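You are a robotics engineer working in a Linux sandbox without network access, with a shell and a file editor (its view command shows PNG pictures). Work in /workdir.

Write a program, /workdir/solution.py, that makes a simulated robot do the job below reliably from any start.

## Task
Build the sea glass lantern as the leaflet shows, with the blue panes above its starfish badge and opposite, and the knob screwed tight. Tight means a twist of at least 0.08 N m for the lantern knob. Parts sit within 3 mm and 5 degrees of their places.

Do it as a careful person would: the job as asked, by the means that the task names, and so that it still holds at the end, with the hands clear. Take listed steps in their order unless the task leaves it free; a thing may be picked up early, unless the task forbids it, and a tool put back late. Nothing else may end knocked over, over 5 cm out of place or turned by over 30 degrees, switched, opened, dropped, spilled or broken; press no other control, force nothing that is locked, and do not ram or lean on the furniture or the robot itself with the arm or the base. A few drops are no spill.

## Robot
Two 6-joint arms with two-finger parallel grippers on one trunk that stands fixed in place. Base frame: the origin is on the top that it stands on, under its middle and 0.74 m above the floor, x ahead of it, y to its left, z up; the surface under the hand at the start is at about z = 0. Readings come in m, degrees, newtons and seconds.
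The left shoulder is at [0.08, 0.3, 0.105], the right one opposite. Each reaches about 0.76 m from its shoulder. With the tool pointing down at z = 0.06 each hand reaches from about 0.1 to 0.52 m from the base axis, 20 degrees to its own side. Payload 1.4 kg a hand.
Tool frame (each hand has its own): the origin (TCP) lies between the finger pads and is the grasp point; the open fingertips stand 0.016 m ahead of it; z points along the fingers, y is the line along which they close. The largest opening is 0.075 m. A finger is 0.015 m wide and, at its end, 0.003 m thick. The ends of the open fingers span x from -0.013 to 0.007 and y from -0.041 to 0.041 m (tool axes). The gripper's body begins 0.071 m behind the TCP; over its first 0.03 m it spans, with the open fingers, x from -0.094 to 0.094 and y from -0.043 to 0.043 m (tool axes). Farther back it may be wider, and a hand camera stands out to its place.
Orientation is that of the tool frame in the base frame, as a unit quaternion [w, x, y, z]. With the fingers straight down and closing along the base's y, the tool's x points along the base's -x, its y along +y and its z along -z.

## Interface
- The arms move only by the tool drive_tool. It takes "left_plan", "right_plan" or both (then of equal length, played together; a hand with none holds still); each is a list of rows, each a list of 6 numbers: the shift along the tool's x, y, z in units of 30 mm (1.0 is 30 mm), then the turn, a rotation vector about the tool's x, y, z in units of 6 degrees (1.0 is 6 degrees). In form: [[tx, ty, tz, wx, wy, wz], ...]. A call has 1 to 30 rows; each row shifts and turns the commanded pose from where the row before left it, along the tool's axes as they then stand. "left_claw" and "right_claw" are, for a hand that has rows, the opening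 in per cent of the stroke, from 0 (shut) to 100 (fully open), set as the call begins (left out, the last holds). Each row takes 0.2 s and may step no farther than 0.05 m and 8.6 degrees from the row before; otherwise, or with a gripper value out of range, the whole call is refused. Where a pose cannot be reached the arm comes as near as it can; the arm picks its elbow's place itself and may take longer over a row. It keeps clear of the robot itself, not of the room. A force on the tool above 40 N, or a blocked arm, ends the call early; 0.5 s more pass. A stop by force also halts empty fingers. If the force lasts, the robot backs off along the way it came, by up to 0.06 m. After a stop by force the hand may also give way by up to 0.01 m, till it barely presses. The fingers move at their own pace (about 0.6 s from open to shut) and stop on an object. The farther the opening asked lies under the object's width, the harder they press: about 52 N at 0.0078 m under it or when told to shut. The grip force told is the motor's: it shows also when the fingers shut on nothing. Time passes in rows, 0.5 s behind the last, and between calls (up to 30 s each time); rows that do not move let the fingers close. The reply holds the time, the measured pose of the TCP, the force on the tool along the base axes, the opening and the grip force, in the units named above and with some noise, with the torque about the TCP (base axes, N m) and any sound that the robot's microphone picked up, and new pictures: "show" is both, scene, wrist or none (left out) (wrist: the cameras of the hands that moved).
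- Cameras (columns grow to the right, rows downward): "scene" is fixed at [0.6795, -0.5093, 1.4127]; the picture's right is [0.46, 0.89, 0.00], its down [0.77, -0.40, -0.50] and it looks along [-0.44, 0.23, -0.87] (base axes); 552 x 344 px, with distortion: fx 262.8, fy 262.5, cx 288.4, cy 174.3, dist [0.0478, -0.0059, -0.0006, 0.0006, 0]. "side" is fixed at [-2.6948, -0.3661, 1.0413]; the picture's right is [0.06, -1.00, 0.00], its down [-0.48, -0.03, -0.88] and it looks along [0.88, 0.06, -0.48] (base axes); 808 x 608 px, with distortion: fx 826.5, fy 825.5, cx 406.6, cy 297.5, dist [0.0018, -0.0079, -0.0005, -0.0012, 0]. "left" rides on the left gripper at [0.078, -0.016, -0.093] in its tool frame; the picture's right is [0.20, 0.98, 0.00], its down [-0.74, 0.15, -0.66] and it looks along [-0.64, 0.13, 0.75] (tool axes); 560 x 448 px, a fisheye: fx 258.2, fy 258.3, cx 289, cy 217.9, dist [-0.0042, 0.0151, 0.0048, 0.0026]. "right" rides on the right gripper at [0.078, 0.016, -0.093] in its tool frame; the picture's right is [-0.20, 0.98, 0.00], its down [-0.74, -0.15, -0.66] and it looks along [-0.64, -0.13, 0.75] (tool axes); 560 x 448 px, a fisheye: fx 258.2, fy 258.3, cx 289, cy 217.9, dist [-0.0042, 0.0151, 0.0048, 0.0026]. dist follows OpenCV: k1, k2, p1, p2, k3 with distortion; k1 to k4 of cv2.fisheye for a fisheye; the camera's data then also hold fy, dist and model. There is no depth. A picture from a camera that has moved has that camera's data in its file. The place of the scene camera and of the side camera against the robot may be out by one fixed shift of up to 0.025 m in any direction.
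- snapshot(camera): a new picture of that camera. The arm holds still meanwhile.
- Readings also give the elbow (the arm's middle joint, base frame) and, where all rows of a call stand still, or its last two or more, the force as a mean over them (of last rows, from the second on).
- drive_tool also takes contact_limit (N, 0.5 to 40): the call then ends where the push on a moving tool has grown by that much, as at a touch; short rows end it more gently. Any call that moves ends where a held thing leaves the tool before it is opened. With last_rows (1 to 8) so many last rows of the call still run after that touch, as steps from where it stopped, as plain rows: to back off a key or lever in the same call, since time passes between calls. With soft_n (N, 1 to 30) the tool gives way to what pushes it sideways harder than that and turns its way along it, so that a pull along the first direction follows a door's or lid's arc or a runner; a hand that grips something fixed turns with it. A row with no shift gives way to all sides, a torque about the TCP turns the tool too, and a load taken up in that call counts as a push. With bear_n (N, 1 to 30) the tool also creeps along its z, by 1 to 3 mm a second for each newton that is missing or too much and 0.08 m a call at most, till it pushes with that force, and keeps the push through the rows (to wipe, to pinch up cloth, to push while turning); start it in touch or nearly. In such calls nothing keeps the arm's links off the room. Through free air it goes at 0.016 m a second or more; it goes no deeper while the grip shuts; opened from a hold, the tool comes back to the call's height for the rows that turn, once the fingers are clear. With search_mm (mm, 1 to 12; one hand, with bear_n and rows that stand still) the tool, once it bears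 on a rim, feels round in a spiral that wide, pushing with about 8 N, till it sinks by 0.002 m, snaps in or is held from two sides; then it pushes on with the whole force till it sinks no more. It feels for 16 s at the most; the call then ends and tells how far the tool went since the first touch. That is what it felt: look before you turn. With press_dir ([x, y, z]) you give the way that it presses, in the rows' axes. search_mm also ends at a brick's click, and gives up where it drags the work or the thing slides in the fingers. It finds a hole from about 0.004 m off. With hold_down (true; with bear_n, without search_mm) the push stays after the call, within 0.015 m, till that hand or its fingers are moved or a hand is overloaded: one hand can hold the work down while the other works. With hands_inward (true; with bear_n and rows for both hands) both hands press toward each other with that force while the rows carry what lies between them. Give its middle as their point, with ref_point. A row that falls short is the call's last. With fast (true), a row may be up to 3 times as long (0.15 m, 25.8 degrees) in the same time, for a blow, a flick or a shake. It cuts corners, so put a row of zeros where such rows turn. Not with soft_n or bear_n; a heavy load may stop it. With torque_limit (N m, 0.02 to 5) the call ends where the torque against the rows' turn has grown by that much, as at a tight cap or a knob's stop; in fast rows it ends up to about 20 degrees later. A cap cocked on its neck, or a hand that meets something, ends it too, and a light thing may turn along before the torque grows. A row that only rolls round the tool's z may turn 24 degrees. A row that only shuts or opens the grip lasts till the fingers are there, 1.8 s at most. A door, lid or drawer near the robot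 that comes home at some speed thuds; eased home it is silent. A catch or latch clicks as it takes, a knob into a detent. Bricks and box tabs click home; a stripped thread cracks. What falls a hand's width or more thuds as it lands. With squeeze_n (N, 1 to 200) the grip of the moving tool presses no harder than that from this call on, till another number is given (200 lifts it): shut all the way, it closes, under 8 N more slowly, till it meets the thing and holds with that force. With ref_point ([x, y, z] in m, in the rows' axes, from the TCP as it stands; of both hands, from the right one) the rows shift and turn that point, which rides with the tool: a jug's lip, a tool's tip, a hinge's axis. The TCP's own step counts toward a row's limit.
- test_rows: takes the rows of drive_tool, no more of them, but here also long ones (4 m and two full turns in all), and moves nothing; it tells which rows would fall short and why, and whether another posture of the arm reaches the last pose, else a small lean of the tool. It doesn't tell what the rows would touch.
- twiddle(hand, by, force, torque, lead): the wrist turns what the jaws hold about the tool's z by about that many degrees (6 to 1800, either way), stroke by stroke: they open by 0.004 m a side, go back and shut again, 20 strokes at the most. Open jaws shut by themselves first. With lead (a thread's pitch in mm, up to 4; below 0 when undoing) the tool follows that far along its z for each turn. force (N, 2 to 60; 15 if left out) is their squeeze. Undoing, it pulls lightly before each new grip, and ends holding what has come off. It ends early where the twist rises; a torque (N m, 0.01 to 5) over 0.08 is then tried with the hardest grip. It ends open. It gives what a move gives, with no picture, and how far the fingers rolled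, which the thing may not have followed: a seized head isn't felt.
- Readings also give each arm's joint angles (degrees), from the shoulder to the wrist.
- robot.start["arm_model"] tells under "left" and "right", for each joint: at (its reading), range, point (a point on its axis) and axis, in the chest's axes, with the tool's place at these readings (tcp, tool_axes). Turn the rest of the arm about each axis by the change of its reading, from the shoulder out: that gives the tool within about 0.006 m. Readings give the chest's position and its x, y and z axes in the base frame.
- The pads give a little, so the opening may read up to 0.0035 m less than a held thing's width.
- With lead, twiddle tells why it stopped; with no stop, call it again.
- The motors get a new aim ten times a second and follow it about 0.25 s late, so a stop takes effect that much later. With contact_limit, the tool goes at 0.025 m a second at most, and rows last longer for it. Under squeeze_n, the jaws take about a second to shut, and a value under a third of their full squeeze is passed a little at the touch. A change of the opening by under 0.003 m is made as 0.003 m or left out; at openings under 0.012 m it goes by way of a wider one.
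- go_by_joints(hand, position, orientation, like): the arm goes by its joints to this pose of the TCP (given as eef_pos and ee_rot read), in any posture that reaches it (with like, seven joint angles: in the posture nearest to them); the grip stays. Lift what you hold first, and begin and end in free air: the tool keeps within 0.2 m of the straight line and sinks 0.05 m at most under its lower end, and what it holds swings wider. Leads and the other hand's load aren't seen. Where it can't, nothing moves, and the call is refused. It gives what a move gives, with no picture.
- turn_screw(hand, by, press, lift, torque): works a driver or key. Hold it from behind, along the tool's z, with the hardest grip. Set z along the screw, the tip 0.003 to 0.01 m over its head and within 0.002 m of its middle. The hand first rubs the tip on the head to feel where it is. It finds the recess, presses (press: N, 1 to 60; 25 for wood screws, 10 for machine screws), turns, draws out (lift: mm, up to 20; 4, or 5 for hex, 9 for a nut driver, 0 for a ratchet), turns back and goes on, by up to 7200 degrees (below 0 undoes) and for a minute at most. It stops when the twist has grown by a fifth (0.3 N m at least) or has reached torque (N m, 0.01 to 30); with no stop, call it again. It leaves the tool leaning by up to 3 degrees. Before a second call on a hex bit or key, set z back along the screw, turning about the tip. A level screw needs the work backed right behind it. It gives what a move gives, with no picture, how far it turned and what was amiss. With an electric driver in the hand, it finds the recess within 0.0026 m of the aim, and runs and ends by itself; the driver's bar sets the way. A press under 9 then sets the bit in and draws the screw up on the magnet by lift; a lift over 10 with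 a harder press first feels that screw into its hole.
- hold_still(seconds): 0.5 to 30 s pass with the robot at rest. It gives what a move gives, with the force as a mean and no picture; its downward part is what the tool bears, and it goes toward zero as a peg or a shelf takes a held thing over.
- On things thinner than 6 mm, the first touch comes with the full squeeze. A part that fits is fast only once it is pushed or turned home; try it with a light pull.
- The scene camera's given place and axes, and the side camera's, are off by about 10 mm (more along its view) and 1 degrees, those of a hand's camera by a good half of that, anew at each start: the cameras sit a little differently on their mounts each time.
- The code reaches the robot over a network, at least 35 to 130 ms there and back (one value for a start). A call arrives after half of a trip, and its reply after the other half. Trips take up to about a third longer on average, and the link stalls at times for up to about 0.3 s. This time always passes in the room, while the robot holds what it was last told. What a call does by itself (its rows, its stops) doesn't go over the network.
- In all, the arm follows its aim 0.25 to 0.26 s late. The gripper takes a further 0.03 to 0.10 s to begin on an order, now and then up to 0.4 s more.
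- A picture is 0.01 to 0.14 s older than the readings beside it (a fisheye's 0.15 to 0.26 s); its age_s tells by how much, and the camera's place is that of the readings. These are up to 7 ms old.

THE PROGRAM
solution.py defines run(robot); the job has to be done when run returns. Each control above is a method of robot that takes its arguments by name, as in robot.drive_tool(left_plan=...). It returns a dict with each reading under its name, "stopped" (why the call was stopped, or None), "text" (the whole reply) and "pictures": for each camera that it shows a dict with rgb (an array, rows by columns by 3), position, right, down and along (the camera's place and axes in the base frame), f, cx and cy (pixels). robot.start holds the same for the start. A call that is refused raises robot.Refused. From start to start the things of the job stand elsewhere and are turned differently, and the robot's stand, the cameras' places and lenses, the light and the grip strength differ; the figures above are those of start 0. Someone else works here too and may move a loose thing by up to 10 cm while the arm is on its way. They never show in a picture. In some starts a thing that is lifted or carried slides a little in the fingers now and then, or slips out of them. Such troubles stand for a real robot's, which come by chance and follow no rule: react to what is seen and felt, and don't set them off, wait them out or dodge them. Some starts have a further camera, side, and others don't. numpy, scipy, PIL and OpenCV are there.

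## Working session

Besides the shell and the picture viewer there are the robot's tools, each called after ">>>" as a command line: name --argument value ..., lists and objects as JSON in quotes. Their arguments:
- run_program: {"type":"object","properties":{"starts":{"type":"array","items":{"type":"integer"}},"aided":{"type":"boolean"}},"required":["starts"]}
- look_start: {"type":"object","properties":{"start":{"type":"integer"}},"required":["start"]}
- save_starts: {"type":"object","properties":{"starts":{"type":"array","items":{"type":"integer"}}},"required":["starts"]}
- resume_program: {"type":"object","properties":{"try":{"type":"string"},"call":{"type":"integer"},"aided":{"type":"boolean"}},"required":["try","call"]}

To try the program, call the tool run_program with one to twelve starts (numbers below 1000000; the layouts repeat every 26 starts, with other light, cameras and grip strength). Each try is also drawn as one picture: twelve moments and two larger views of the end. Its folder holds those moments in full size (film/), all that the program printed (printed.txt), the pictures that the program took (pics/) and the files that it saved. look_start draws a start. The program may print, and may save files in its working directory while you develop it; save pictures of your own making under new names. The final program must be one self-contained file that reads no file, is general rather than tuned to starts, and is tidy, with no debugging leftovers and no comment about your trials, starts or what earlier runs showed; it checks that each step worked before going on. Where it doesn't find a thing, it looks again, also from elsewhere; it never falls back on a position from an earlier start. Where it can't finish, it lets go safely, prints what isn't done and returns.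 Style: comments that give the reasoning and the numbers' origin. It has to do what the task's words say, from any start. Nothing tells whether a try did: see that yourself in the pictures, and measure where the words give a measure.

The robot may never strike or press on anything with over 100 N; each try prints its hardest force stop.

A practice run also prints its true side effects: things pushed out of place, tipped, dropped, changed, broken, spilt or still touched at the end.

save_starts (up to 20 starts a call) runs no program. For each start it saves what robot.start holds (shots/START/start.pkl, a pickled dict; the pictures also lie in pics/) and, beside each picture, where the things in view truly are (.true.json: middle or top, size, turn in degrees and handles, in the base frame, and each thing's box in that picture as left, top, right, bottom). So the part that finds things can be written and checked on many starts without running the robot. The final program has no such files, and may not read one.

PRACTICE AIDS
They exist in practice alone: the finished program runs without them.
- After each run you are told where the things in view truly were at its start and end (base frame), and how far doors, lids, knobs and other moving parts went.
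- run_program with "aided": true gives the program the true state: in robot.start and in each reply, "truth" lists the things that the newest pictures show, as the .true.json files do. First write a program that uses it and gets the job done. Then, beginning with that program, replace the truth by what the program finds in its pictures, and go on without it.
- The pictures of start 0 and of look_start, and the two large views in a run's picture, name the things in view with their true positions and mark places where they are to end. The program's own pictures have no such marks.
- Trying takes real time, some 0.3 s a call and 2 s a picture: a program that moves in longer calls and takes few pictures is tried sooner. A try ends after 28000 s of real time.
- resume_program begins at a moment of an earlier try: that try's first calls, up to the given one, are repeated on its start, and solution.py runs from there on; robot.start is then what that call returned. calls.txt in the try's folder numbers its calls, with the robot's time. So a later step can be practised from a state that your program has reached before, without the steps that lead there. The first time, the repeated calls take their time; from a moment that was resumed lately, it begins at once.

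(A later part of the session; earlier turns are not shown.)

```bash
cd /workdir && cat src/l_kit.py src/m_grip.py
```

```text
# ----------------------------------------------------------------------------------------------
# Finding the kit.
# ----------------------------------------------------------------------------------------------

# Stances (azimuth, reach, height, tilt, roll) from which the camera sees all that the arm can
# reach. They lie high over the tallest part, so they are safe before anything has been seen.
SURVEY = [(-15, 0.22, 0.18, 12, 0), (25, 0.24, 0.18, 12, 0), (65, 0.22, 0.18, 12, 0),
          (45, 0.33, 0.21, 28, 20), (15, 0.33, 0.21, 28, 0), (-10, 0.38, 0.21, 28, -20)]
SECOND_SURVEY = [(-45, 0.28, 0.2, 22, 0), (0, 0.3, 0.2, 22, 25), (35, 0.17, 0.17, 5, 0),
                 (85, 0.2, 0.18, 12, 0), (65, 0.33, 0.21, 28, 0), (-25, 0.42, 0.22, 35, 0)]


class Kit:
    """The things on the bench. The base's axes are turned so that its badge faces along -y."""

    def __init__(self, world, arm):
        self.world, self.arm = world, arm
        self.surveys, self.racks = [SURVEY, SECOND_SURVEY], {}
        # Up first, then round.
        rise = arm.planner.stance(arm.tool.q[0], 0.26, 0.185, 15, 0)
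        arm.follow(arm.planner.solve(rise[None])[0], rest=0, right_claw=arm.claw(8 * MM))
        self.shots = self.survey(self.surveys.pop(0))
        self.base = self.insist("base", self.find_base)
        self.insist("starfish badge", self.find_badge)
        self.find("leaflet", leaflet_shape(), needed=False)
        # Large things first: once known, they are masked out in the search for the others.
        self.roof = self.find("roof", roof_shape())
        self.frame = self.find("top frame", frame_shape())
        self.panes = self.find_board("pane", PANE_RACKS, pane_shape("glass"), PANE_SEATS)
        self.posts = self.find_board("post", POST_RACKS, post_shape(), POST_SEATS)
        self.holder = self.find("candle holder", holder_shape())
        self.candle = self.find("candle", candle_shape())
        self.knob = self.find("knob", knob_shape())
        for thing in (self.roof, self.frame, self.holder, self.candle, self.knob):
            world.settle(thing)
        self.sort_panes()

    def visit(self, postures, *doubted):
        """Pictures from each of these postures that the arm finds a way to."""
        shots = []
        for q in postures:
            with suppress(Trouble):
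                self.arm.travel(q, rest=3, show="wrist")
                shots.append(self.arm.look(*doubted))
        return shots

    def survey(self, stances):
        planner = self.arm.planner
        q = planner.solve(np.array([planner.stance(*stance) for stance in stances]))[0]
        return self.visit(q[planner.clearance(q, self.arm.opening, planner.obstacles()) > 20 * MM])

    def inspect(self, thing):
        return self.visit(self.arm.planner.vantages(thing, self.arm.opening), thing)

    def insist(self, name, attempt, needed=True):
        """What the attempt finds in the pictures so far, or else in more from elsewhere."""
        while True:
            found = attempt()
            if found or (not self.surveys and not needed):
                return found
            if not self.surveys:
                raise Trouble(f"the {name} is not to be seen")
            self.shots += self.survey(self.surveys.pop(0))

    def find_base(self):
        # Till the base has shown how the arm errs, the pictures are too far apart to be joined.
        world, shape = self.world, base_shape()
        for shot in self.shots[1:] + self.shots[:1]:
            found = world.seek(shape, [shot], least=0.8)
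            if found:
                base = world.add("base", shape)
                order = sorted(self.shots, key=lambda other: np.abs(other.q - shot.q).sum())
                world.place(base, (found[0], order))
                world.floors.append((base, (68 * MM, 68 * MM), DECK * MM))
                spots = MM * np.array([(x, y, DECK) for x in (-55, -35, 0, 35, 55) for y in (-36, 36)])
                white = np.median(world.samples(base, spots, EZ, self.shots)[0], 0)
                world.white = white / white[1]
                return base
        return None

    def find_badge(self):
        """The badge is a blue plate, 40 mm wide, round the starfish in the middle of one side."""
        spots = MM * np.array([(x, -68, z) for x in (-15, -11, 11, 15) for z in (19, 23, 27)])
        for turn in (spin(90 * k) for k in range(4)):
            blue = self.world.samples(self.base, apply(turn, spots), -turn[:3, 1], self.shots)[1]["blue"]
            if blue.sum() > 0.4 * (len(blue) + 5):
                self.base.turn(turn)
                return True
        return False

    def find(self, name, shape, needed=True):
        found = self.insist(name, lambda: self.world.seek(shape, self.shots), needed)
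        if found:
            thing = self.world.add(name, shape)
            self.world.place(thing, found)
            return thing
        return None

    def find_board(self, name, racks, shape, seats):
        """A board is sought together with the four parts that stand in its racks."""
        world = self.world
        found = self.insist(name + " board",
                            lambda: world.seek(board_shape(racks, shape, seats), self.shots))
        board = world.add(name + " board", board_shape(racks))
        parts = [world.add(name, shape, board, seat, spread(np.array([1.5, 0.7, 0.3]), 1))
                 for seat in seats]
        world.place(board, found, parts)
        world.floors.append((board, (130 * MM, 120 * MM), BOARD * MM))
        self.racks[name] = board
        return parts

    def sort_panes(self):
        spots = MM * np.array([(x, 0, z) for x in range(-32, 33, 8) for z in range(30, 88, 8)])
        blueness = []
        for pane in self.panes:
            faces = [self.world.samples(pane, spots, side * EY, self.shots)[1] for side in (-1, 1)]
            blue, green = (sum(face[colour].sum() for face in faces) for colour in ("blue", "green"))
            blueness.append((blue + 1) / (blue + green + 2))
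        debug("blueness", np.round(blueness, 2))
        for rank, k in enumerate(np.argsort(blueness)):
            colour = "green" if rank < 2 else "blue"
            self.panes[k].name, self.panes[k].shape = colour + " pane", pane_shape(colour)

    def refind(self, thing, guesses=()):
        """Looks closely at where a thing was, and then all round, for where it is now. What rides
        on it is sought with it."""
        world = self.world
        riders, before = world.riders(thing), thing.pose()
        shape = thing.shape
        if riders:
            shape = Shape(period=360)
            for member in (thing, *riders):
                shape.include(member.shape, inv(before) @ member.pose())
            shape.finish()
        least = 0.7 if thing is self.base else 0.55
        for stances in (SURVEY, SECOND_SURVEY, None):
            shots = self.inspect(thing)
            found = shots and world.seek(shape, shots, [thing, *riders],
                                         apply(thing.pose(), shape.middle),
                                         [thing.pose(), *guesses], least)
            if found:
                break
            if stances is None:
                raise Trouble(f"the {thing.name} is not to be seen")
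            shots = self.survey(stances)
            found = shots and world.seek(shape, shots, [thing, *riders], least=least)
            if found:
                thing.put(None, found[0], slack(thing, 4, 5))
        T, shots = found
        # Of the turns at which it looks the same, the one nearest to how it stood.
        T = max(T @ turns_of(thing.shape), key=lambda turned: turned[:3, 0] @ before[:3, 0])
        moved = np.linalg.norm(apply(T, shape.middle) - apply(before, shape.middle))
        debug("refind", thing.name, "moved %.1f" % (moved / MM), "tilt %.0f" % angle_between(T[:3, 2], EZ))
        if shape.loose and not riders or moved > 8 * MM:
            world.place(thing, (T, shots), riders)
            world.settle(thing)


# ----------------------------------------------------------------------------------------------
# Ways to hold each part, places to put it, and the choice among them.
# ----------------------------------------------------------------------------------------------

def grip(tilt, lowest, across=0.0):
    """The hand in a part's axes: closing along y round y = across, leaning by tilt, with the
    fingers' lowest point at a height (mm)."""
    T = spin(180 - tilt, EY)
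    tips = apply(T, MM * np.array([(7, 0, 16), (-13, 0, 16)]))
    return shift(-apply(T, (0, 0, 6 * MM))[0], across * MM, lowest * MM - tips[:, 2].min()) @ T


def turning_grips(height, most=150):
    """Grips for a part that is not upright: the fingers' ends close on its axis, at a height."""
    return [(shift(z=height * MM) @ spin(180 - tilt, EY) @ shift(2 * MM, 0, -10 * MM), 1)
            for tilt in range(-most, most + 1, 15)]


class Handling:
    """grips: (hand in the part's axes, cost); `turning` ones serve only to lay it down anew.
    width: of the part between the pads; gap: how much wider they open; squeeze (N); lift: how far
    it must go straight up to be free; play: how exactly it must meet its seat."""

    def __init__(self, shape, grips, turning, width, gap, squeeze, lift, play):
        balls = hand_probe(round(width) + 4)
        rows = [(T, cost, k < len(grips)) for k, (T, cost) in enumerate(grips + turning)
                if (shape.distance(apply(T, balls[:, :3])) > balls[:, 3] / 2).all()]
        self.grips, self.costs, self.final = map(np.array, zip(*rows))
        self.width, self.open, self.squeeze = width * MM, (width + gap) * MM, squeeze
        self.lift, self.play = lift * MM, play * MM


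HOLDER = Handling(holder_shape(), [(grip(tilt, low), abs(tilt) / 10 + (low - 8) / 2)
                                   for tilt in range(-30, 41, 10) for low in (8, 12)],
                  turning_grips(11), width=50, gap=22, squeeze=25, lift=15, play=0.6)
CANDLE = Handling(candle_shape(), [(grip(tilt, 23), abs(tilt) / 10) for tilt in range(-50, 61, 10)],
                  turning_grips(24), width=38, gap=26, squeeze=20, lift=15, play=0.7)
# The arm cannot hold the hand upright at the height of the posts' tops, so it leans.
POST = Handling(post_shape(), [(grip(tilt, low), tilt / 25 + low / 15)
                               for tilt in range(30, 72, 2) for low in (96, 86, 76, 66, 56)]
                + [(T, 12) for T, _ in turning_grips(75, 60)],
                turning_grips(60, 120), width=18, gap=24, squeeze=200, lift=24, play=0.5)
PANE = Handling(pane_shape("glass"), [(grip(tilt, low), abs(tilt) / 30 + (70 - low) / 30)
                                      for tilt in range(-50, 66, 5) for low in (70, 60, 50, 40)],
                [], width=4, gap=18, squeeze=40, lift=22, play=0.7)
FRAME = Handling(frame_shape(), [(grip(tilt, 1.5, PITCH * side), abs(tilt) / 15)
                                 for tilt in range(-30, 46, 5) for side in (-1, 1)],
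                 [], width=24, gap=20, squeeze=50, lift=15, play=0.7)
ROOF = Handling(roof_shape(), [(grip(tilt, 36), abs(tilt) / 15) for tilt in range(-30, 56, 5)],
                [], width=35.8, gap=26, squeeze=40, lift=15, play=0.7)
KNOB = Handling(knob_shape(), [(grip(tilt, 9), abs(tilt - 35) / 15) for tilt in range(20, 66, 5)],
                turning_grips(19), width=27.5, gap=26, squeeze=20, lift=15, play=0.6)


class Seat:
    """A part's pose in a frame (a thing; None: the table). In mm above that: entry, where it meets
    what guides it; clear, where it can touch nothing; drop, from where it may be left to fall."""

    def __init__(self, frame, local, entry=0.0, clear=0.0, drop=0.0):
        self.frame, self.local = frame, local
        self.entry, self.clear, self.drop = entry * MM, max(entry, clear) * MM, drop * MM

    def origin(self):
        return np.eye(4) if self.frame is None else self.frame.pose()

    def pose(self, x=0.0, y=0.0, z=0.0):
        return self.origin() @ shift(x, y, z) @ self.local

    def miss(self, thing):
        """How far off a thing is, along the frame's axes."""
        return (inv(self.origin()) @ thing.pose())[:3, 3] - self.local[:3, 3]

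    def skew(self, thing):
        """By how many degrees a thing is turned out of the seat, as far as that shows."""
        R, period = (inv(self.pose()) @ thing.pose())[:3, :3], thing.shape.period
        return max(angle_between(R[:, 2], EZ), abs(wrap(heading(R[:, 0]), period)) if period else 0)


def turns_of(shape):
    return np.array([spin(a) for a in np.arange(0, 360, shape.period or 15)])


def rate_grips(planner, thing, T, handling, grips, rise, drop=0.0):
    """The cost of each (turn, grip) for a part at pose T that also has to be carried `rise`
    straight up from there; and the height, up to `drop`, at which the hand would let go."""
    hands = (T @ turns_of(thing.shape)[:, None] @ grips).reshape(-1, 4, 4)
    obstacles = planner.obstacles([thing])
    cost, let_go = np.full(len(hands), np.inf), np.zeros(len(hands))
    # The fingers have to point downward and close about level.
    left = np.flatnonzero((hands[:, 2, 2] < -0.2) & (np.abs(hands[:, 2, 1]) < 0.45))
    top, room = np.zeros((len(hands), 6)), np.zeros(len(hands))
    if len(left):
        top[left], reached = planner.solve(shift(z=rise) @ hands[left])
        left = left[reached]
        room[left] = planner.clearance(top[left], handling.width, obstacles)
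        left = left[room[left] > 1 * MM]
    for height in np.arange(0, drop + MM, 10 * MM):
        if not len(left):
            break
        q, reached = planner.solve(shift(z=height) @ hands[left], top[left])
        gap = np.min([room[left]] + [planner.clearance(q, opening, obstacles)
                                     for opening in (handling.width, handling.open)], 0)
        spare = np.minimum(planner.spare(q), planner.spare(top[left]))
        own = 0.06 * np.maximum(10 - spare, 0) ** 2 + 0.12 * np.maximum(6 - gap / MM, 0) ** 2 \
            + 0.15 * height / MM + 0.002 * np.abs(q[:, 4:] - (90, 0)).sum(1) \
            + 15 * np.abs(hands[left, 2, 1])
        better = reached & (gap > 0.5 * MM) & (own < cost[left])
        cost[left[better]], let_go[left[better]] = own[better], height
        left = left[~(reached & (gap > 4 * MM))]
    return cost.reshape(-1, len(grips)), let_go.reshape(-1, len(grips))


def rate_seat(planner, thing, seat, handling, grips):
    return rate_grips(planner, thing, seat.pose(), handling, grips, seat.clear + 4 * MM, seat.drop)
```

```bash
cd /workdir && cat src/n_move.py src/o_job.py
```

```text
# ----------------------------------------------------------------------------------------------
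# Picking up and putting in. Nothing is forced: the soft wrist would let a pushed part turn in the
# pads, so each part is lined up by sight, and its progress downward tells whether it goes in.
# ----------------------------------------------------------------------------------------------

# Where a part is tried if it does not go in, in steps of 2.5 times its play.
PROBES = np.array([(0, 0), (0, 0), (1, 0), (-1, 0), (0, 1), (0, -1), (1, 1), (-1, -1), (1, -1), (-1, 1)])


class Mover:
    def __init__(self, world, arm):
        self.world, self.arm, self.planner = world, arm, arm.planner

    def aside(self, hand, opening):
        """The roomiest straight way for the open hand, from this pose out into free air: poses
        7.5 mm apart, the last one's joint angles, and the least room on the way."""
        planner, best, choice = self.planner, -np.inf, None
        obstacles = planner.obstacles()
        back, distances = -hand[:3, 2], 7.5 * MM * np.arange(1, 15)
        for k, way in enumerate((back, unit(back + EZ), EZ, unit(back + unit(back * (1, 1, 0))))):
            poses = np.array([shift(*way * distance) @ hand for distance in distances])
            q, reached = planner.solve(poses)
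            room = np.where(reached, planner.clearance(q, opening, obstacles), -np.inf)
            least = np.minimum.accumulate(room)
            worth = np.minimum(least, 5 * MM) + 0.3 * np.minimum(room, 20 * MM) \
                - 0.02 * np.abs(distances - 45 * MM) - 0.2 * MM * k
            end = 3 + worth[3:].argmax()
            if worth[end] > best:
                best, choice = worth[end], (poses[:end + 1], q[end], least[end])
        if choice is None:
            raise Trouble("no straight way for the hand")
        return choice

    def confirm(self, thing, least):
        self.arm.look(thing)
        if thing.fit.seen > 8 and thing.fit.match < least:
            raise Trouble(f"the {thing.name} is not where it was")

    def centre(self, hand):
        """Makes up for what friction has left of a move to this pose of the hand."""
        pads = apply(self.world.tool.pose(), 6 * MM * EZ)
        miss = apply(hand, 6 * MM * EZ) - pads
        debug("grip miss", miss / MM)
        if np.abs(miss).max() > 1.5 * MM:
            self.arm.nudge(pads, miss, rest=1)

    def reach(self, thing, handling, hold, least=0.75):
        """Brings the open fingers round a thing, with two looks on the way."""
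        arm = self.arm
        arm.travel(self.aside(thing.pose() @ hold, handling.open)[1], handling.open, rest=3, show="wrist")
        self.confirm(thing, least)
        way, _, room = self.aside(thing.pose() @ hold, handling.open)
        if room < 0:
            raise Trouble(f"no room for the fingers at the {thing.name}")
        arm.slide(way[2], rest=3, show="wrist")
        self.confirm(thing, least)
        arm.slide(thing.pose() @ hold, 6 * MM, rest=2)
        self.centre(thing.pose() @ hold)

    def clasp(self, thing, handling, squeeze):
        self.arm.shut(squeeze)
        # The pads give, so the opening reads up to 3.5 mm under the width.
        if not max(handling.width - 5 * MM, handling.width / 2) < self.arm.opening < handling.width + 3 * MM:
            raise Trouble(f"the fingers did not close on the {thing.name}")

    def pick(self, thing, handling, hold, least):
        arm, world = self.arm, self.world
        self.reach(thing, handling, hold, least)
        self.clasp(thing, handling, handling.squeeze)
        thing.hand_over(world.hand)
        arm.held, arm.grasp = thing, arm.opening
        thing.loosen(in_pads(thing, (0.7, 2, 0.7), (2, 1, 2)))
        arm.slide(shift(z=handling.lift) @ world.tool.pose(), 6 * MM, rest=3, show="wrist", touching=True)
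        arm.look()
        debug("in hand", to_twist(hold @ thing.local) / np.repeat([MM, DEG], 3), "opening", arm.opening)

    def hold(self, thing):
        """The hand in the axes of the thing that it holds."""
        return inv(self.world.hand.local @ thing.local)

    def over(self, thing, seat, offset, height):
        """The joint angles that hold the thing this far above where it is clear of its seat. The
        wrist stands as it must at the entry, so only the large joints are left to move."""
        hold = self.hold(thing)
        q, reached = self.planner.solve((seat.pose(*offset, seat.entry) @ hold)[None], leeway=2)
        if not reached[0]:
            raise Trouble(f"the arm cannot hold the {thing.name} over its place")
        return self.planner.raised(q[0], inv(hold)[:3, 3], seat.clear - seat.entry + height)

    def arrive(self, thing, handling, seat):
        """Carries the thing to above its seat, and returns the height at which to let go. The arm
        ends a long move up to 8 mm off. A slide in the fingers calls for a new plan."""
        for _ in range(3):
            cost, let_go = rate_seat(self.planner, thing, seat, handling, self.hold(thing)[None])
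            if not np.isfinite(cost.min()):
                raise Trouble(f"the {thing.name} cannot be put in as it is held")
            seat.local, hold = seat.local @ turns_of(thing.shape)[cost.argmin()], self.hold(thing)
            self.arm.travel(self.over(thing, seat, (0, 0), 20 * MM), rest=3, show="wrist")
            self.arm.look()
            debug_miss("arrive", thing, seat)
            if np.abs(to_twist(inv(hold) @ self.hold(thing)) / np.repeat([MM, DEG], 3)).max() < 4:
                break
        group = [] if seat.frame is None else [seat.frame, *self.world.riders(seat.frame)]
        seen = np.array([member.fit.seen for member in group])
        if seen.sum() > 20 and seen @ [member.fit.match for member in group] < 0.55 * seen.sum():
            raise Trouble(f"the {seat.frame.name} is not where it was")
        return let_go[cost.argmin(), 0]

    def nudge_to(self, thing, seat, spot):
        """Nudges the held thing toward a spot above its seat; returns what is left."""
        foot = thing.pose()[:3, 3]
        self.arm.nudge(foot, seat.pose(*spot)[:3, 3] - foot)
        debug_miss("nudge %.0f" % (spot[2] / MM), thing, seat)
        return seat.miss(thing) - spot

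    def line_up(self, thing, handling, seat, offset):
        """Brings the held thing to 2 mm over the entry; False if something is in its way."""
        self.arm.follow([self.over(thing, seat, offset, 7 * MM)], 4 * MM, rest=3, show="wrist",
                        touching=True)
        self.arm.look()
        debug_miss("hover", thing, seat)
        for height in sorted({seat.clear, seat.entry}, reverse=True):
            for count in range(4):
                miss = self.nudge_to(thing, seat, np.r_[offset, height + 2 * MM])
                if np.abs(miss[:2]).max() < handling.play and miss[2] < 1.2 * MM:
                    break
                if count and miss[2] > 2.5 * MM:
                    return False
        return True

    def lower(self, thing, seat, offset, let_go):
        """Lowers the lined-up thing to the height at which to let go; False if it sticks."""
        for depth in (2 * MM, 6 * MM):
            if depth < seat.entry + 1 * MM:
                if self.nudge_to(thing, seat, np.r_[offset, seat.entry - depth])[2] > 3 * MM:
                    return False
        # A long way has a check half way down. At the end the thing is aimed 1 mm too deep.
        way = seat.entry - let_go
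        for height in [seat.entry - 25 * MM] * int(way > 40 * MM) + [let_go - 1 * MM]:
            self.arm.slide(seat.pose(z=height) @ self.hold(thing), 4 * MM, rest=3, show="wrist",
                           touching=True)
            self.arm.look()
            debug_miss("down %.0f" % (height / MM), thing, seat)
            miss = seat.miss(thing)
            if miss[2] - height > np.clip(way / 2, 4 * MM, 10 * MM) + 1 * MM \
                    or seat.entry and (np.hypot(*miss[:2]) > 5 * MM or seat.skew(thing) > 5):
                return False
        return True

    def draw_out(self, thing, seat):
        height = seat.miss(thing)[2]
        if height < seat.clear - 8 * MM:
            self.arm.slide(seat.pose(z=seat.clear + 2 * MM) @ self.hold(thing), 5 * MM, touching=True)

    def put(self, thing, handling, seat, goes_in=None):
        """Puts the held thing into its seat, and draws the hand back."""
        let_go = self.arrive(thing, handling, seat)
        for offset in 2.5 * handling.play * PROBES:
            debug("TRIAL", offset / MM)
            if self.line_up(thing, handling, seat, offset) \
                    and (goes_in or self.lower)(thing, seat, offset, let_go):
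                break
            self.draw_out(thing, seat)
        else:
            self.arm.follow([self.over(thing, seat, (0, 0), 15 * MM)], 4 * MM, touching=True)
            raise Trouble(f"the {thing.name} does not go in")
        self.arm.open(handling.open)
        if seat.entry:
            thing.put(seat.frame, seat.local, slack(thing, 0.8, 0.8))
        else:
            thing.hand_over(seat.frame)
            thing.loosen(slack(thing, 2, 2))
        self.withdraw()
        self.arm.look(thing)
        debug_miss("left", thing, seat)

    def withdraw(self):
        self.arm.slide(self.aside(self.world.tool.pose(), self.arm.opening)[0][-1], rest=3, show="wrist")


# ----------------------------------------------------------------------------------------------
# The job, in the leaflet's order.
# ----------------------------------------------------------------------------------------------

DETOUR = 25         # what it costs to lay a part down and grip it anew
TWIST = 0.11        # N m: the 0.08 asked for, and the noise of the torque reading


class Job:
    def __init__(self, robot):
        self.world = World(robot.start)
        self.planner = Planner(self.world, robot.start)
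        self.arm = Arm(robot, self.world, self.planner)
        self.mover = Mover(self.world, self.arm)
        self.kit = None
        self.random = np.random.default_rng(0)
        self.todo = []

    # Choosing grips, and places to lay a part down.

    def free_spots(self, thing):
        """The two roomiest level places within easy reach, between the arm's foot and the kit."""
        world, foot = self.world, self.world.chain.points[0]
        x, y = np.meshgrid(*[np.arange(-0.4, 0.4, 0.015)] * 2)
        spots = np.c_[x.ravel(), y.ravel(), 0 * x.ravel()] + foot * (1, 1, 0)
        known = ConvexHull(np.vstack([foot] + [apply(top.pose(), top.shape.corners)
                                               for top, _, _ in world.floors])[:, :2]).equations
        spots = spots[(spots[:, :2] @ known[:, :2].T + known[:, 2]).max(1) < -20 * MM]
        spots[:, 2] = world.floor(spots)
        radius = thing.shape.radius
        steps = np.ptp([world.floor(spots + (radius + 10 * MM) * rot(EZ * a * DEG)[:, 0])
                        for a in range(0, 360, 30)] + [spots[:, 2]], axis=0)
        spots = spots[(steps == 0) & (spots[:, 2] <= BOARD * MM)]
        room = np.min([shape.distance(apply(inv(T), spots + (0, 0, 0.06)))
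                       for shape, T in self.planner.fixed], 0) - 0.04
        for other in set(world.things) - {thing}:
            points = apply(other.pose(), other.shape.cloud)
            points = thin(points[points[:, 2] > (BOARD + 4) * MM, :2], 10 * MM)
            room = np.minimum(room, np.linalg.norm(spots[:, None, :2] - points, axis=2).min(1))
        reach = np.linalg.norm((spots - foot)[:, :2], axis=1)
        worth = np.minimum(room - radius, 0.07) - 0.4 * np.abs(reach - 0.29)
        worth[room < radius + 15 * MM] = -np.inf
        chosen = []
        while len(chosen) < 2 and np.isfinite(worth).any():
            chosen.append(spots[worth.argmax()])
            worth[np.linalg.norm(spots - chosen[-1], axis=1) < 0.08] = -np.inf
        return chosen

    def rests(self, thing, handling):
        """Where a part can be laid down: in its empty racks, or on free spots."""
        rests = []
        if handling in (POST, PANE):
            name, seats, depth = ("post", POST_SEATS, 16) if handling is POST else ("pane", PANE_SEATS, 14)
            rests = [Seat(self.kit.racks[name], local, depth) for local in seats]
            others = [other for other in self.world.things if other is not thing and other.shape.loose]
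            rests = [rest for rest in rests
                     if all(np.linalg.norm(rest.miss(other)) > 25 * MM for other in others)]
        if handling is not PANE:
            shape = thing.shape
            poses = [shape.resting(yaw, tilt) for tilt in shape.tilts[handling is POST:2]
                     for yaw in range(0, 360 if tilt else max(shape.period, 1), 30)]
            rests += [Seat(None, shift(*spot) @ T) for spot in self.free_spots(thing) for T in poses]
        return rests

    def choose(self, thing, handling, seat, whim):
        """The grip to take, and where to go with it: to the seat, or to a rest from which there
        is a grip for the seat. `whim` mixes the costs up, so that a failure is not repeated."""
        planner, grips = self.planner, handling.grips
        if not thing.shape.period:      # a round part's y axis is taken level
            thing.turn(spin(heading(thing.pose()[2, :2])))
        start = rate_grips(planner, thing, thing.pose(), handling, grips, handling.lift)[0]
        end = np.where(handling.final, rate_seat(planner, thing, seat, handling, grips)[0].min(0), np.inf)
        costs = handling.costs + whim * self.random.random(len(grips))
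        stops, goals = [start.min(0), end], [None, seat]
        if (stops[0] + end + costs).min() > DETOUR:
            goals += self.rests(thing, handling)
            stops += [rate_seat(planner, thing, rest, handling, grips)[0].min(0) for rest in goals[2:]]
        legs = np.array(stops)[:, None] + stops + costs
        length, after = dijkstra(legs.min(2) + DETOUR, indices=1, return_predecessors=True)
        if not np.isfinite(length[0]):
            raise Trouble(f"the hand finds no way to take the {thing.name} to its place")
        k = legs[0, after[0]].argmin()
        debug("choose", thing.name, "cost %.1f" % (length[0] - DETOUR), "tilt %.0f" % (angle_between(grips[k][:3, 2], -EZ) * np.sign(grips[k][0, 2])), "height %.0f" % (grips[k][2, 3] / MM), "goal", after[0], goals[after[0]].pose()[:3, 2:].T.ravel().round(2))
        thing.turn(turns_of(thing.shape)[start[:, k].argmin()])
        return grips[k], goals[after[0]]

    def park(self, thing, handling):
        """Lays the held part down where that is easiest."""
        hold = self.mover.hold(thing)[None]
        rests = self.rests(thing, handling)
        costs = [rate_seat(self.planner, thing, rest, handling, hold)[0].min() for rest in rests]
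        for k in np.argsort(costs)[:3]:
            with suppress(Trouble):
                self.mover.put(thing, handling, rests[k])
            if not self.arm.held:
                return
        raise Trouble(f"no place to lay the {thing.name} down")

    # Fitting one part.

    def seated(self, thing, seat):
        """Whether the last picture shows the part in its seat, well within the limits."""
        return thing in self.world.things and thing.fit.seen > 8 and thing.fit.match > 0.7 \
            and np.linalg.norm(seat.miss(thing)) < 2.8 * MM and seat.skew(thing) < 4

    def recover(self, thing, handling, seat):
        """Frees the hand, and looks for where things are now."""
        arm, kit = self.arm, self.kit
        if arm.held:
            self.park(thing, handling)
        else:
            arm.open(max(handling.open, arm.opening))
            with suppress(Trouble):
                self.mover.withdraw()
        if thing.parent in kit.racks.values():
            kit.refind(thing.parent)
        kit.refind(thing, [seat.pose()])
        kit.refind(kit.base)

    def fit(self, thing, handling, seat):
        debug("=====", thing.name)
        troubles = []
        if thing.shape.radius < SMALL:
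            self.kit.refind(thing)      # how a small part lies shows only from near by
        while len(troubles) < 6:
            try:
                hold, goal = self.choose(thing, handling, seat, 3 * len(troubles))
                self.mover.pick(thing, handling, hold, 0.6 if troubles else 0.75)
                self.mover.put(thing, handling, goal, self.catches if goal.frame is self.kit.roof else None)
                if goal is not seat:
                    troubles.append("it does not stay as it is laid down")
                    self.kit.refind(thing)
                    continue
                if not self.seated(thing, seat):
                    self.kit.inspect(thing)
                if not self.seated(thing, seat):
                    raise Trouble("it does not sit in its place")
            except Trouble as trouble:
                debug("TROUBLE", trouble)
                troubles.append(trouble)
                self.recover(thing, handling, seat)
            if self.seated(thing, seat):
                thing.hand_over(seat.frame)
                return
        raise Trouble(f"{thing.name}: {troubles[-1]}")

    # The knob.

    def knob_height(self):
        """Looks, and tells how far the knob is over the roof's cap."""
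        knob, roof = self.kit.knob, self.kit.roof
        roof.loosen(slack(roof, (1, 1, 0.3), (0.3, 0.3, 1)))        # its play in the frame
        self.arm.look(roof)
        return (inv(roof.pose()) @ knob.pose())[2, 3] - CAP * MM

    def catches(self, knob, seat, offset, _):
        """Sets the knob on the stud. If the thread has caught, a light pull lifts the roof too."""
        mover, roof = self.mover, self.kit.roof
        mover.nudge_to(knob, seat, np.r_[offset, -0.5 * MM])
        debug("landed", self.knob_height() / MM)
        resting, before = roof.local, seat.pose(z=-0.5 * MM)
        mover.nudge_to(knob, seat, np.r_[offset, 6 * MM])
        roof.loosen(slack(roof, (0.5, 0.5, 3), 1.5))
        height = self.knob_height()
        debug("pulled", height / MM, "roof", (roof.local[2, 3] - resting[2, 3]) / MM)
        roof.put(self.kit.base, resting, slack(roof, 0.5, 0.3))
        if height > 10 * MM:
            return False
        self.arm.nudge(knob.pose()[:3, 3], (before - knob.pose())[:3, 3])
        return True

    def sweep(self):
        """The grip and the headings of the widest stroke that the arm has round the knob."""
        knob, planner, best = self.kit.knob, self.planner, []
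        headings = np.arange(180, -180, -5)
        for hold in (grip(tilt, 9) for tilt in (30, 35, 40, 45)):
            hands = np.array([shift(*knob.pose()[:3, 3]) @ spin(a) @ hold for a in headings])
            q, reached = planner.solve(hands, leeway=-1)
            reached &= planner.clearance(q, 45 * MM, planner.obstacles([knob])) > 2 * MM
            ends = np.flatnonzero(np.diff(np.r_[0, reached, 0])).reshape(-1, 2)
            for first, last in ends:
                if last - first > len(best) + 2:
                    best, choice = headings[first:last], hold
        if len(best) < 7:
            raise Trouble("the arm has no room to turn the knob")
        debug("sweep", best[0], best[-1], angle_between(choice[:3, 2], -EZ))
        return choice, best

    def tighten(self):
        """The hand cannot stand upright over the lantern, so it swings round the knob, leaning,
        stroke by stroke. The thread has 6 turns of 1 mm. Once the knob is tight the pads slip on
        it, at 0.007 N m for each newton of squeeze, which spares the thread."""
        arm, mover, kit, knob = self.arm, self.mover, self.kit, self.kit.knob
        hold, headings = self.sweep()

        def hands():
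            axis = apply(kit.roof.pose(), knob.local[2, 3] * EZ)
            return np.array([shift(*axis) @ spin(a) @ hold for a in headings])

        knob.turn(spin(headings[0] - heading(knob.pose()[:3, 0])))
        mover.reach(knob, KNOB, hold)
        free, tight, turned = [], 0, 0
        while tight < 2:
            if turned > 10 * 360:
                raise Trouble("the knob does not come tight")
            mover.clasp(knob, KNOB, 30 if turned < 7.5 * 360 else 45)
            route = self.planner.solve(hands(), leeway=2)[0]
            # A push of 1.5 N keeps the roof down.
            arm.follow([q + arm.strain(q, -1.5 * EZ) for q in route], rest=2, touching=True)
            turned += headings[0] - headings[-1]
            # The reading holds the joints' friction too, which the free strokes have shown.
            torque = arm.reply["right_torque"][2]
            arm.follow(route[-2::-1], rest=2, touching=True, wait=2, right_claw=arm.claw(42 * MM))
            arm.anchor()
            knob.loosen(slack(knob, 0.5, 0.5))
            height = self.knob_height()
            debug("stroke", turned, "torque", torque, "height %.1f" % (height / MM), "match %.2f" % knob.fit.match)
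            if free and height < 3.2 * MM and torque - np.median(free) > TWIST:
                tight += 1
            else:
                free, tight = free + [torque], 0
            if tight < 2:
                mover.centre(hands()[0])
        mover.withdraw()

    # The whole.

    def steps(self):
        """Each part with its handling and its seat. Far ones go in before near ones, which would
        be in the arm's way. The heights are those measured on the built lantern."""
        kit, base, foot = self.kit, self.kit.base, self.world.chain.points[0]

        def outward(items):
            return sorted(items, key=lambda item: np.linalg.norm((item.pose()[:3, 3] - foot)[:2]))

        steps = [(kit.holder, HOLDER, Seat(base, shift(z=DECK * MM), entry=6)),
                 (kit.candle, CANDLE, Seat(kit.holder, shift(z=3 * MM), entry=19))]
        sockets = [Seat(base, shift(x * PITCH * MM, y * PITCH * MM, 14.6 * MM), entry=17.4)
                   for x, y in CORNERS]
        steps += [(post, POST, seat) for post, seat in zip(outward(kit.posts), outward(sockets))][::-1]
        # A pane has to pass between the posts' pins before it meets their grooves.
        for colour, turns in (("blue", (0, 180)), ("green", (90, 270))):
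            slots = [Seat(base, spin(turn) @ shift(0, -PITCH * MM, DECK * MM), entry=95, clear=105, drop=50)
                     for turn in turns]
            panes = [pane for pane in kit.panes if colour in pane.name]
            steps += [(pane, PANE, seat) for pane, seat in zip(outward(panes), outward(slots)[::-1])]
        return steps + [(kit.frame, FRAME, Seat(base, shift(z=127 * MM), entry=10)),
                        (kit.roof, ROOF, Seat(base, shift(z=129 * MM), entry=8)),
                        (kit.knob, KNOB, Seat(kit.roof, shift(z=(CAP + 7.5) * MM), entry=2.5))]

    def build(self):
        if not self.kit:
            self.kit = Kit(self.world, self.arm)
            self.todo = self.steps()
        while self.todo:
            self.fit(*self.todo[0])
            self.todo.pop(0)
            debug_save(self, str(13 - len(self.todo)))
        self.tighten()


def run(robot):
    job = Job(robot)
    try:
        job.build()
    except Trouble as trouble:
        print("not done:", trouble)
        debug("GAVE UP", trouble)
```

```bash
cd /workdir && cat src/i_world.py src/z_debug.py build.py dev.py
```

```text
# ----------------------------------------------------------------------------------------------
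# The world as the right hand's camera shows it. The fixed cameras are too far off to help: a
# pixel of theirs is 3 to 5 mm, and the fits have 0.2 mm of play.
# ----------------------------------------------------------------------------------------------

def camera_pose(data):
    axes = np.transpose([data["right"], data["down"], data["along"]])
    return pose(data["position"], Rotation.from_matrix(axes).as_matrix())


def slack(thing, shift_mm, turn_deg):
    """The covariance of a shift, and of a turn about the thing's middle."""
    A = adjoint(shift(*thing.shape.middle))
    return A @ spread(shift_mm, turn_deg) @ A.T


def in_pads(thing, shift_mm, turn_deg):
    """The covariance of a held thing's shift and turn, given in the hand's axes at the pads."""
    A = adjoint(inv(thing.local) @ shift(z=6 * MM))
    return A @ spread(shift_mm, turn_deg) @ A.T


class Shot:
    """A picture, with the joint angles and the hand's shape that go with it."""

    def __init__(self, picture, q, hand):
        self.picture, self.q, self.hand = picture, q, hand


class World:
    def __init__(self, start):
        self.belief = Belief()
        self.chain = Chain(start, "right")
        self.tool = Tool(self.belief, self.chain, self.chain.read(start))
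        data = start["pictures"]["right"]
        mount = inv(reading_pose(start, "right")) @ camera_pose(data)
        self.camera = Thing(self.belief, "camera", None, self.tool, mount,
                            spread(np.array([3.5, 5, 5]), 0.45))
        self.hand = Thing(self.belief, "hand", None, self.tool, cov=spread(0.1, 0.3))
        self.things = []
        self.floors = []                # (thing, half sizes, height) of tops that things stand on
        self.white = (1.03, 1.0, 0.92)  # warm room light, till the base's top tells better
        self.note(start)
        # The fingers show in every picture, and tell how the camera sits on its mount.
        self.track(self.hand, self.shot(start))

    def note(self, reply):
        self.tool.stand_at(self.chain.read(reply))
        self.hand.shape = hand_shape(round(reply["right_grip_width"] / MM, 1))

    def shot(self, reply):
        return Shot(Picture(reply["pictures"]["right"]), self.tool.q, self.hand.shape)

    def add(self, name, shape, *where):
        self.things.append(Thing(self.belief, name, shape, *where))
        return self.things[-1]

    def riders(self, thing):
        return [other for other in self.things
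                if other.parent is thing or (other.parent and other.parent.parent is thing)]

    def lose(self, thing):
        """Takes a thing off the map till it is found again."""
        thing.hand_over(None)
        if thing in self.things:
            self.things.remove(thing)

    # Following things that are known.

    def standing(self, back, shot, but):
        """The shapes that may hide the things in `but`, with their poses in the camera's axes."""
        hand = inv(self.camera.local) @ self.hand.local
        return [(shot.hand, hand)] * (self.hand not in but) + [
            (thing.shape, hand @ thing.local if thing.parent is self.hand else back @ thing.pose())
            for thing in self.things if thing not in but]

    def track(self, thing, shot, budged=None):
        """Learns from the thing's edges in a picture. It is also tried that the thing has budged,
        by about this covariance or far more; that is believed only if it fits clearly better."""
        T, H = self.belief.relation(self.camera, thing)
        cov = H @ self.belief.cov @ H.T
        others = self.standing(inv(self.camera.pose()), shot, [thing])
        fit, leeway = Fit(shot.picture, thing.shape, T, cov, others), 0
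        for scale in (1, 6) if budged is not None and fit.seen > 8 else ():
            wide = Fit(shot.picture, thing.shape, T, cov + scale * budged, others)
            debug_wide(thing, fit, wide, scale)
            if wide.match > max(0.7, fit.match) and wide.score > 1.05 * fit.score + 4:
                fit, leeway = wide, scale * budged
            if fit.match > 0.75:
                break
        thing.loosen(leeway)
        if fit.seen > 8 and fit.match > 0.55:
            fit.teach(self.belief, H)
        thing.fit = fit

    def observe(self, shot, doubted=()):
        """Follows all things, the best known first, as they pin down the camera for the rest.
        A held thing can only slide along the pads, and turn between them."""
        def doubt(thing):
            H = self.belief.relation(self.camera, thing)[1]
            return thing in doubted, np.trace((H @ self.belief.cov @ H.T)[3:, 3:]) * thing.shape.rough

        for thing in sorted(self.things, key=doubt):
            if thing.parent is self.hand:
                self.track(thing, shot, in_pads(thing, (3, 0.1, 3), (0.2, 5, 0.2)))
            else:
                self.track(thing, shot, slack(thing, 4, 5) if thing in doubted else None)

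    def replay(self, things, shots):
        """Follows these things through earlier pictures."""
        now = self.tool.q
        for shot in shots:
            self.tool.stand_at(shot.q)
            for thing in things:
                self.track(thing, shot)
        self.tool.stand_at(now)

    # Finding things.

    def floor(self, points):
        """The height of the table, board or base under each point."""
        height = np.zeros(len(points))
        for thing, half, top in self.floors:
            inside = (np.abs(apply(inv(thing.pose()), points)[:, :2]) < half).all(1)
            height[inside] = top
        return height

    def view(self, shot, sought):
        flat = [thing for thing, _, top in self.floors if top <= BOARD * MM]
        tool = self.tool.pose_at(shot.q)
        covers = [(thing.shape, tool @ thing.local if thing.parent is self.hand else thing.pose())
                  for thing in self.things if thing not in sought + flat]
        return View(shot.picture, tool @ self.camera.local, self.white, covers + [(shot.hand, tool)])

    def leaning(self, shape, T, sought):
        """Whether a thing at this pose lies across a step or against another thing."""
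        corners = apply(T, shape.corners)
        around = np.vstack([corners + 3 * MM * np.array([x, y, 0]) for x, y in CORNERS])
        if not shape.loose:
            return False
        return np.ptp(self.floor(around)) > 0 or any(
            thing.shape.distance(apply(inv(thing.pose()), corners + (0, 0, 2 * MM))).min() < 0
            for thing in self.things if thing not in sought and thing.shape.loose)

    def doubt(self, shape, T, sought, shift_mm):
        """The covariance of a pose that a search has given."""
        A = adjoint(inv(T) @ shift(*apply(T, shape.middle)))
        turn = np.clip(0.25 / shape.radius, 2, 10)
        tilt = turn if self.leaning(shape, T, sought) else 2
        return A @ spread(shift_mm, np.array([tilt, tilt, turn])) @ A.T

    def seek(self, shape, shots, sought=(), near=None, guesses=(), least=0.55):
        """The pose at which the pictures show the shape, anywhere within the arm's reach or near
        a point, and the pictures in the order of how well they show it; None if they don't.
        `sought` are the known things that the shape stands for."""
        sought = list(sought)
        views, step = [self.view(shot, sought) for shot in shots], grid_step(shape)
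        if near is None:
            x, y = np.meshgrid(np.arange(-0.1, 0.72, step), np.arange(-0.5, 0.6, step))
        else:
            x, y = np.meshgrid(*[np.arange(-0.13, 0.13, step)] * 2)
        places = np.c_[x.ravel(), y.ravel(), 0 * x.ravel()]
        places[:, :2] += (self.chain.points[0] if near is None else near)[:2]
        places[:, 2] = self.floor(places)

        def aslant(poses):
            return [min(20, 0.7 / shape.radius) if self.leaning(shape, T, sought) else 1.5
                    for T in poses]

        best, found = 0.0, None
        for seed, score in search(views, shape, places.reshape(*x.shape, 3), aslant, guesses):
            cov = self.doubt(shape, seed, sought, 3 + shape.radius / (40 * MM))
            fits = [Fit(shot.picture, shape, view.back @ seed, cov,
                        self.standing(view.back, shot, sought)) for shot, view in zip(shots, views)]
            seen = np.array([fit.seen / np.linalg.norm(fit.pose[:3, 3]) for fit in fits]) + 1e-9
            match = seen @ [fit.match for fit in fits] / seen.sum()
            # Some 40 per cent of the edge points find a step by chance.
            worth = score * match * sum(max(fit.score - 0.6 * fit.seen, 0) for fit in fits) ** 0.5
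            debug("  seed", seed[:3, 3].round(3), "tilt %.0f colour %.2f match %.2f worth %.2f" % (angle_between(seed[:3, 2], EZ), score, match, worth))
            if match > least and worth > max(best, 1.0):
                order = np.argsort(-seen * [fit.match for fit in fits])
                best, found = worth, (seed, [shots[k] for k in order])
        return found

    def settle(self, thing):
        """A thing that lies wholly on one top, nearly as it would rest there, does rest there."""
        T, shape = thing.pose(), thing.shape
        tilt = angle_between(T[:3, 2], EZ)
        rest = min(shape.tilts, key=lambda rest: abs(rest - tilt))
        if abs(tilt - rest) > 12 or self.leaning(shape, T, [thing]):
            return
        middle = apply(T, shape.middle)
        turn = spin(rest - tilt, unit(np.cross(EZ, T[:3, 2])))
        level = shift(*middle) @ turn @ shift(*-middle) @ T
        level[2, 3] -= apply(level, shape.corners)[:, 2].min()
        level[2, 3] += self.floor(middle[None])[0] if shape.loose else 0
        if abs(level[2, 3] - T[2, 3]) < 8 * MM + 0.2 * shape.radius:
            A = adjoint(inv(level) @ shift(*apply(level, shape.middle)))
            if rest % 180:      # on its side it may still roll, and its shape is known less well
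                cov = A @ spread(np.array([500, 500, 0.6]), np.array([2, 2, 200])) @ A.T \
                    + spread(0, np.array([0, 0, 200 * (shape.period == 0)]))
            else:
                cov = A @ spread(np.array([500, 500, 0.2]), np.array([0.1, 0.1, 200])) @ A.T
            thing.confine(None, level, cov)

    def place(self, thing, found, riders=()):
        """Puts a thing where it was found, and refines that with the pictures that show it."""
        T, shots = found
        if thing not in self.things:
            self.things.append(thing)
        thing.put(None, T, self.doubt(thing.shape, T, [thing], 4 + thing.shape.radius / (8 * MM)))
        self.replay([thing, *riders], shots[:1])
        if not thing.shape.loose:
            self.settle(thing)
        self.replay([thing, *riders], shots[1:])

    def samples(self, thing, points, normal, shots):
        """The pixels at points of one of the thing's faces, in the pictures that show that face,
        and how well they agree with each colour."""
        rgb, colours = [], []
        for shot in shots:
            view = self.view(shot, [thing])
            T = view.back @ thing.pose()
            X = apply(T, points)
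            seen = -unit(X) @ T[:3, :3] @ normal > 0.2
            for shape, place in self.standing(view.back, shot, [thing]):
                seen &= ~shape.hides(inv(place)[:3, 3], apply(inv(place), X), 2 * MM)
            pixels = shot.picture.project(X[seen])
            pixels = pixels[shot.picture.at(shot.picture.valid, pixels) > 0]
            rgb.append(shot.picture.at(shot.picture.rgb, pixels))
            colours.append(shot.picture.at(view.colours, pixels))
        return np.vstack(rgb), dict(zip(COLOURS, np.vstack(colours).T))


import time as _time
np.set_printoptions(precision=2, suppress=True, linewidth=200)
_log = open("log.txt", "a")
_count = [0, 0]


def debug(*a):
    print(*a, file=_log, flush=True)


def debug_call(arm, rows, options):
    r = arm.reply
    _count[0] += 1
    print(_count[0], r["time"], *arm.tool.q.round(3), *arm.aim.round(3), *r.get("right_mean force", r["right_ft_force"]), *r["right_torque"], file=open("state.txt", "a"))
    text = [l for l in r["text"].split("\n") if l and not l.startswith(("left_", "right_", "chest", "time", "right joints", "left joints", "stops so"))]
    debug("  #%d t%.0f rows %d" % (_count[0], r["time"], len(rows)), " ".join("%s=%s" % (k[:7], v if not isinstance(v, float) else round(v, 1)) for k, v in options.items() if k not in ("show", "press_dir")),
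          "F", np.array(r.get("right_mean force", r["right_ft_force"])).round(0), "w %.1f/%.0f" % (r["right_grip_width"] * 1e3, r["right_gripper_force"]), "dq", (arm.tool.q - arm.aim).round(1), " | ".join(dict.fromkeys(text))[:130])


def debug_look(arm, shot):
    _count[1] += 1
    im = cv2.resize(shot.picture.rgb[..., ::-1].astype("u1"), None, fx=2, fy=2, interpolation=cv2.INTER_CUBIC)
    line = ""
    for t in arm.world.things:
        f = t.fit
        if f.seen > 8:
            line += " %s %.2f" % (t.name.split()[-1][:5], f.match) + ("(%.1f)" % (np.linalg.norm(f.step[:3]) * 1e3) if np.linalg.norm(f.step[:3]) > 0.001 else "")
        if hasattr(f, "outline"):
            for p, m in zip(f.outline.pixels, f.misses):
                cv2.circle(im, tuple(((p + 0.5) * 32 - 8).astype(int)), 16, (0, 255, 0) if abs(m) < 1 else (0, 0, 255), -1, cv2.LINE_AA, 4)
    cv2.imwrite("L%03d.jpg" % _count[1], im)
    debug("   L%d" % _count[1], line)
    import pickle
    pickle.dump(dict(call=_count[0], q=shot.q, camera=arm.world.camera.pose(), mount=arm.world.camera.local, opening=arm.opening, truth=arm.reply.get("truth"),
                     data={k: (np.asarray(v, "u1") if k == "rgb" else v) for k, v in arm.reply["pictures"]["right"].items()},
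                     things=[(t.name, t.pose()) for t in arm.world.things]), open("L%03d.pkl" % _count[1], "wb"))


def debug_trail(arm, move, pace):
    print(_count[0], pace, *move.round(2), *(arm.tool.q - arm.aim).round(3), *arm.tool.q.round(1), *(arm.lead - arm.droop).round(3), file=open("trail.txt", "a"))


def debug_save(job, name):
    import pickle
    class P(pickle.Pickler):
        def persistent_id(self, o):
            if o is job.arm.robot:
                return "robot"
            if isinstance(o, type) and globals().get(o.__name__) is o and o.__module__ == __name__:
                return o.__name__
        def reducer_override(self, o):
            if not isinstance(o, type) and type(o).__module__ == __name__ and not isinstance(o, Exception):
                return object.__new__, (type(o),), o.__dict__
            return NotImplemented
    P(open("ck_%s.pkl" % name, "wb")).dump((job, _count))
    debug("CHECKPOINT", name, "call", _count[0])


def debug_load(robot, path):
    import pickle
    class U(pickle.Unpickler):
        def persistent_load(self, k):
            return robot if k == "robot" else globals()[k]
    job, _count[:] = U(open(path, "rb")).load()
    debug("RESUMED", path, "dq", job.world.chain.read(robot.start) - job.world.tool.q)
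    return job


def debug_miss(tag, thing, seat):
    T, H = thing.belief.relation(seat.frame, thing)
    R = rotvec(T[:3, :3] @ seat.local[:3, :3].T) / DEG
    debug("ST", tag, (seat.miss(thing) / MM).round(1), R.round(1), "sd", (np.sqrt(np.diag(H @ thing.belief.cov @ H.T)) / MM)[:3].round(1))


def debug_wide(thing, fit, wide, scale):
    print(_count[1] + 1, thing.name.split()[-1], "held" if thing.parent is not None and thing.parent.name == "hand" else "free", scale, "seen %.0f match %.2f %.2f score %.1f %.1f" % (fit.seen, fit.match, wide.match, fit.score, wide.score),
          (to_twist(inv(fit.pose) @ wide.pose) / np.repeat([MM, DEG], 3)).round(1), "TAKEN" * bool(wide.match > max(0.7, fit.match) and wide.score > 1.05 * fit.score + 4), file=open("wide.txt", "a"))
"""build.py [final|extra.py ...]: joins src/[a-y]_*.py into solution.py"""
import glob,sys,re
text=''.join(open(f).read() for f in sorted(glob.glob('/workdir/src/[a-y]_*.py')))
if sys.argv[1:]==['final']:
    text=''.join(l for l in text.splitlines(True) if not re.match(r'\s*debug(_\w+)?\(',l))
else:
    text+=open('/workdir/src/z_debug.py').read()+''.join('\n\n'+open(f).read() for f in sys.argv[1:])
compile(text,'solution.py','exec')
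open('/workdir/solution.py','w').write(text)
print(len(text.splitlines()),'lines')
import pickle,glob,os,json,sys,time
for f in sorted(glob.glob('/workdir/src/[a-y]_*.py')): exec(compile(open(f).read(),f,'exec'))
from mont import mont
np.set_printoptions(precision=3,suppress=True,linewidth=190)
def load(run):
    log=pickle.load(open(f'{run}/log.pkl','rb'))
    files={c:sorted(glob.glob(f'{run}/pics/*_{c}.png'))[1:] for c in('left','right')}
    out=[];k={'left':0,'right':0}
    for l in log:
        for c,p in l['pics'].items():
            if c in k:
                f=files[c][k[c]];k[c]+=1
                out.append(dict(file=f,hand=c,meta={**p,'rgb':cv2.imread(f)[...,::-1]},l=l))
    return out
def start(s): return pickle.load(open(f'/workdir/shots/{s}/start.pkl','rb'))
def truth(s):
    th={}
    for k in (s%26,s%26+26):
      for f in glob.glob(f'/workdir/shots/{k}/pics/*.true.json'):
        for t in json.load(open(f))['things']: th[(t['name'],tuple(t['centre']))]=t
    th=list(th.values());names={t['name'] for t in th};dy=-0.07*(s%26 in(4,22))
    def add(n,c,y=-45): 
        if n not in names: th.append(dict(name=n,centre=c,yaw=y,tilt=0))
    add('lantern base',[0.398,-0.175+dy,0.019]);add('brass candle holder',[0.209,-0.063+dy,0.019])
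    for n,k,x in(('lantern post board','lantern post',.096),('lantern pane board','mosaic pane',-.0745)):
        P=[t for t in th if t['name'].endswith(k)];c=np.mean([t['centre'] for t in P],0);y=P[0]['yaw']
        add(n,list(c-x*np.array([np.cos(y*DEG),np.sin(y*DEG),0])),y)
    return th
def draw(pic,outs,scale=2):
    im=cv2.resize(pic.rgb[...,::-1].astype('u1'),None,fx=scale,fy=scale,interpolation=cv2.INTER_CUBIC)
    for o in outs:
        ms=getattr(o,'misses',None);o=getattr(o,'outline',o)
        if not hasattr(o,'pixels'): continue
        for k,p in enumerate(o.pixels):
            col=(0,0,255) if ms is None or not abs(ms[k])<1 else (0,255,0)
            cv2.circle(im,tuple(((p+0.5)*scale*16-8).astype(int)),16,col,-1,cv2.LINE_AA,4)
    return im
def debug(*a): print(*a)
def debug_call(*a): pass
def debug_look(*a): pass
def debug_trail(*a): pass
def debug_save(*a): pass
def debug_trail(*a): pass
def debug_save(*a): pass
class _Robot:
    class Refused(Exception): pass
def ck(path):
    class U(pickle.Unpickler):
        def persistent_load(self, k): return _Robot() if k == "robot" else globals()[k]
    return U(open(path, "rb")).load()[0]
def debug_miss(*a): pass
def debug_wide(*a): pass
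```

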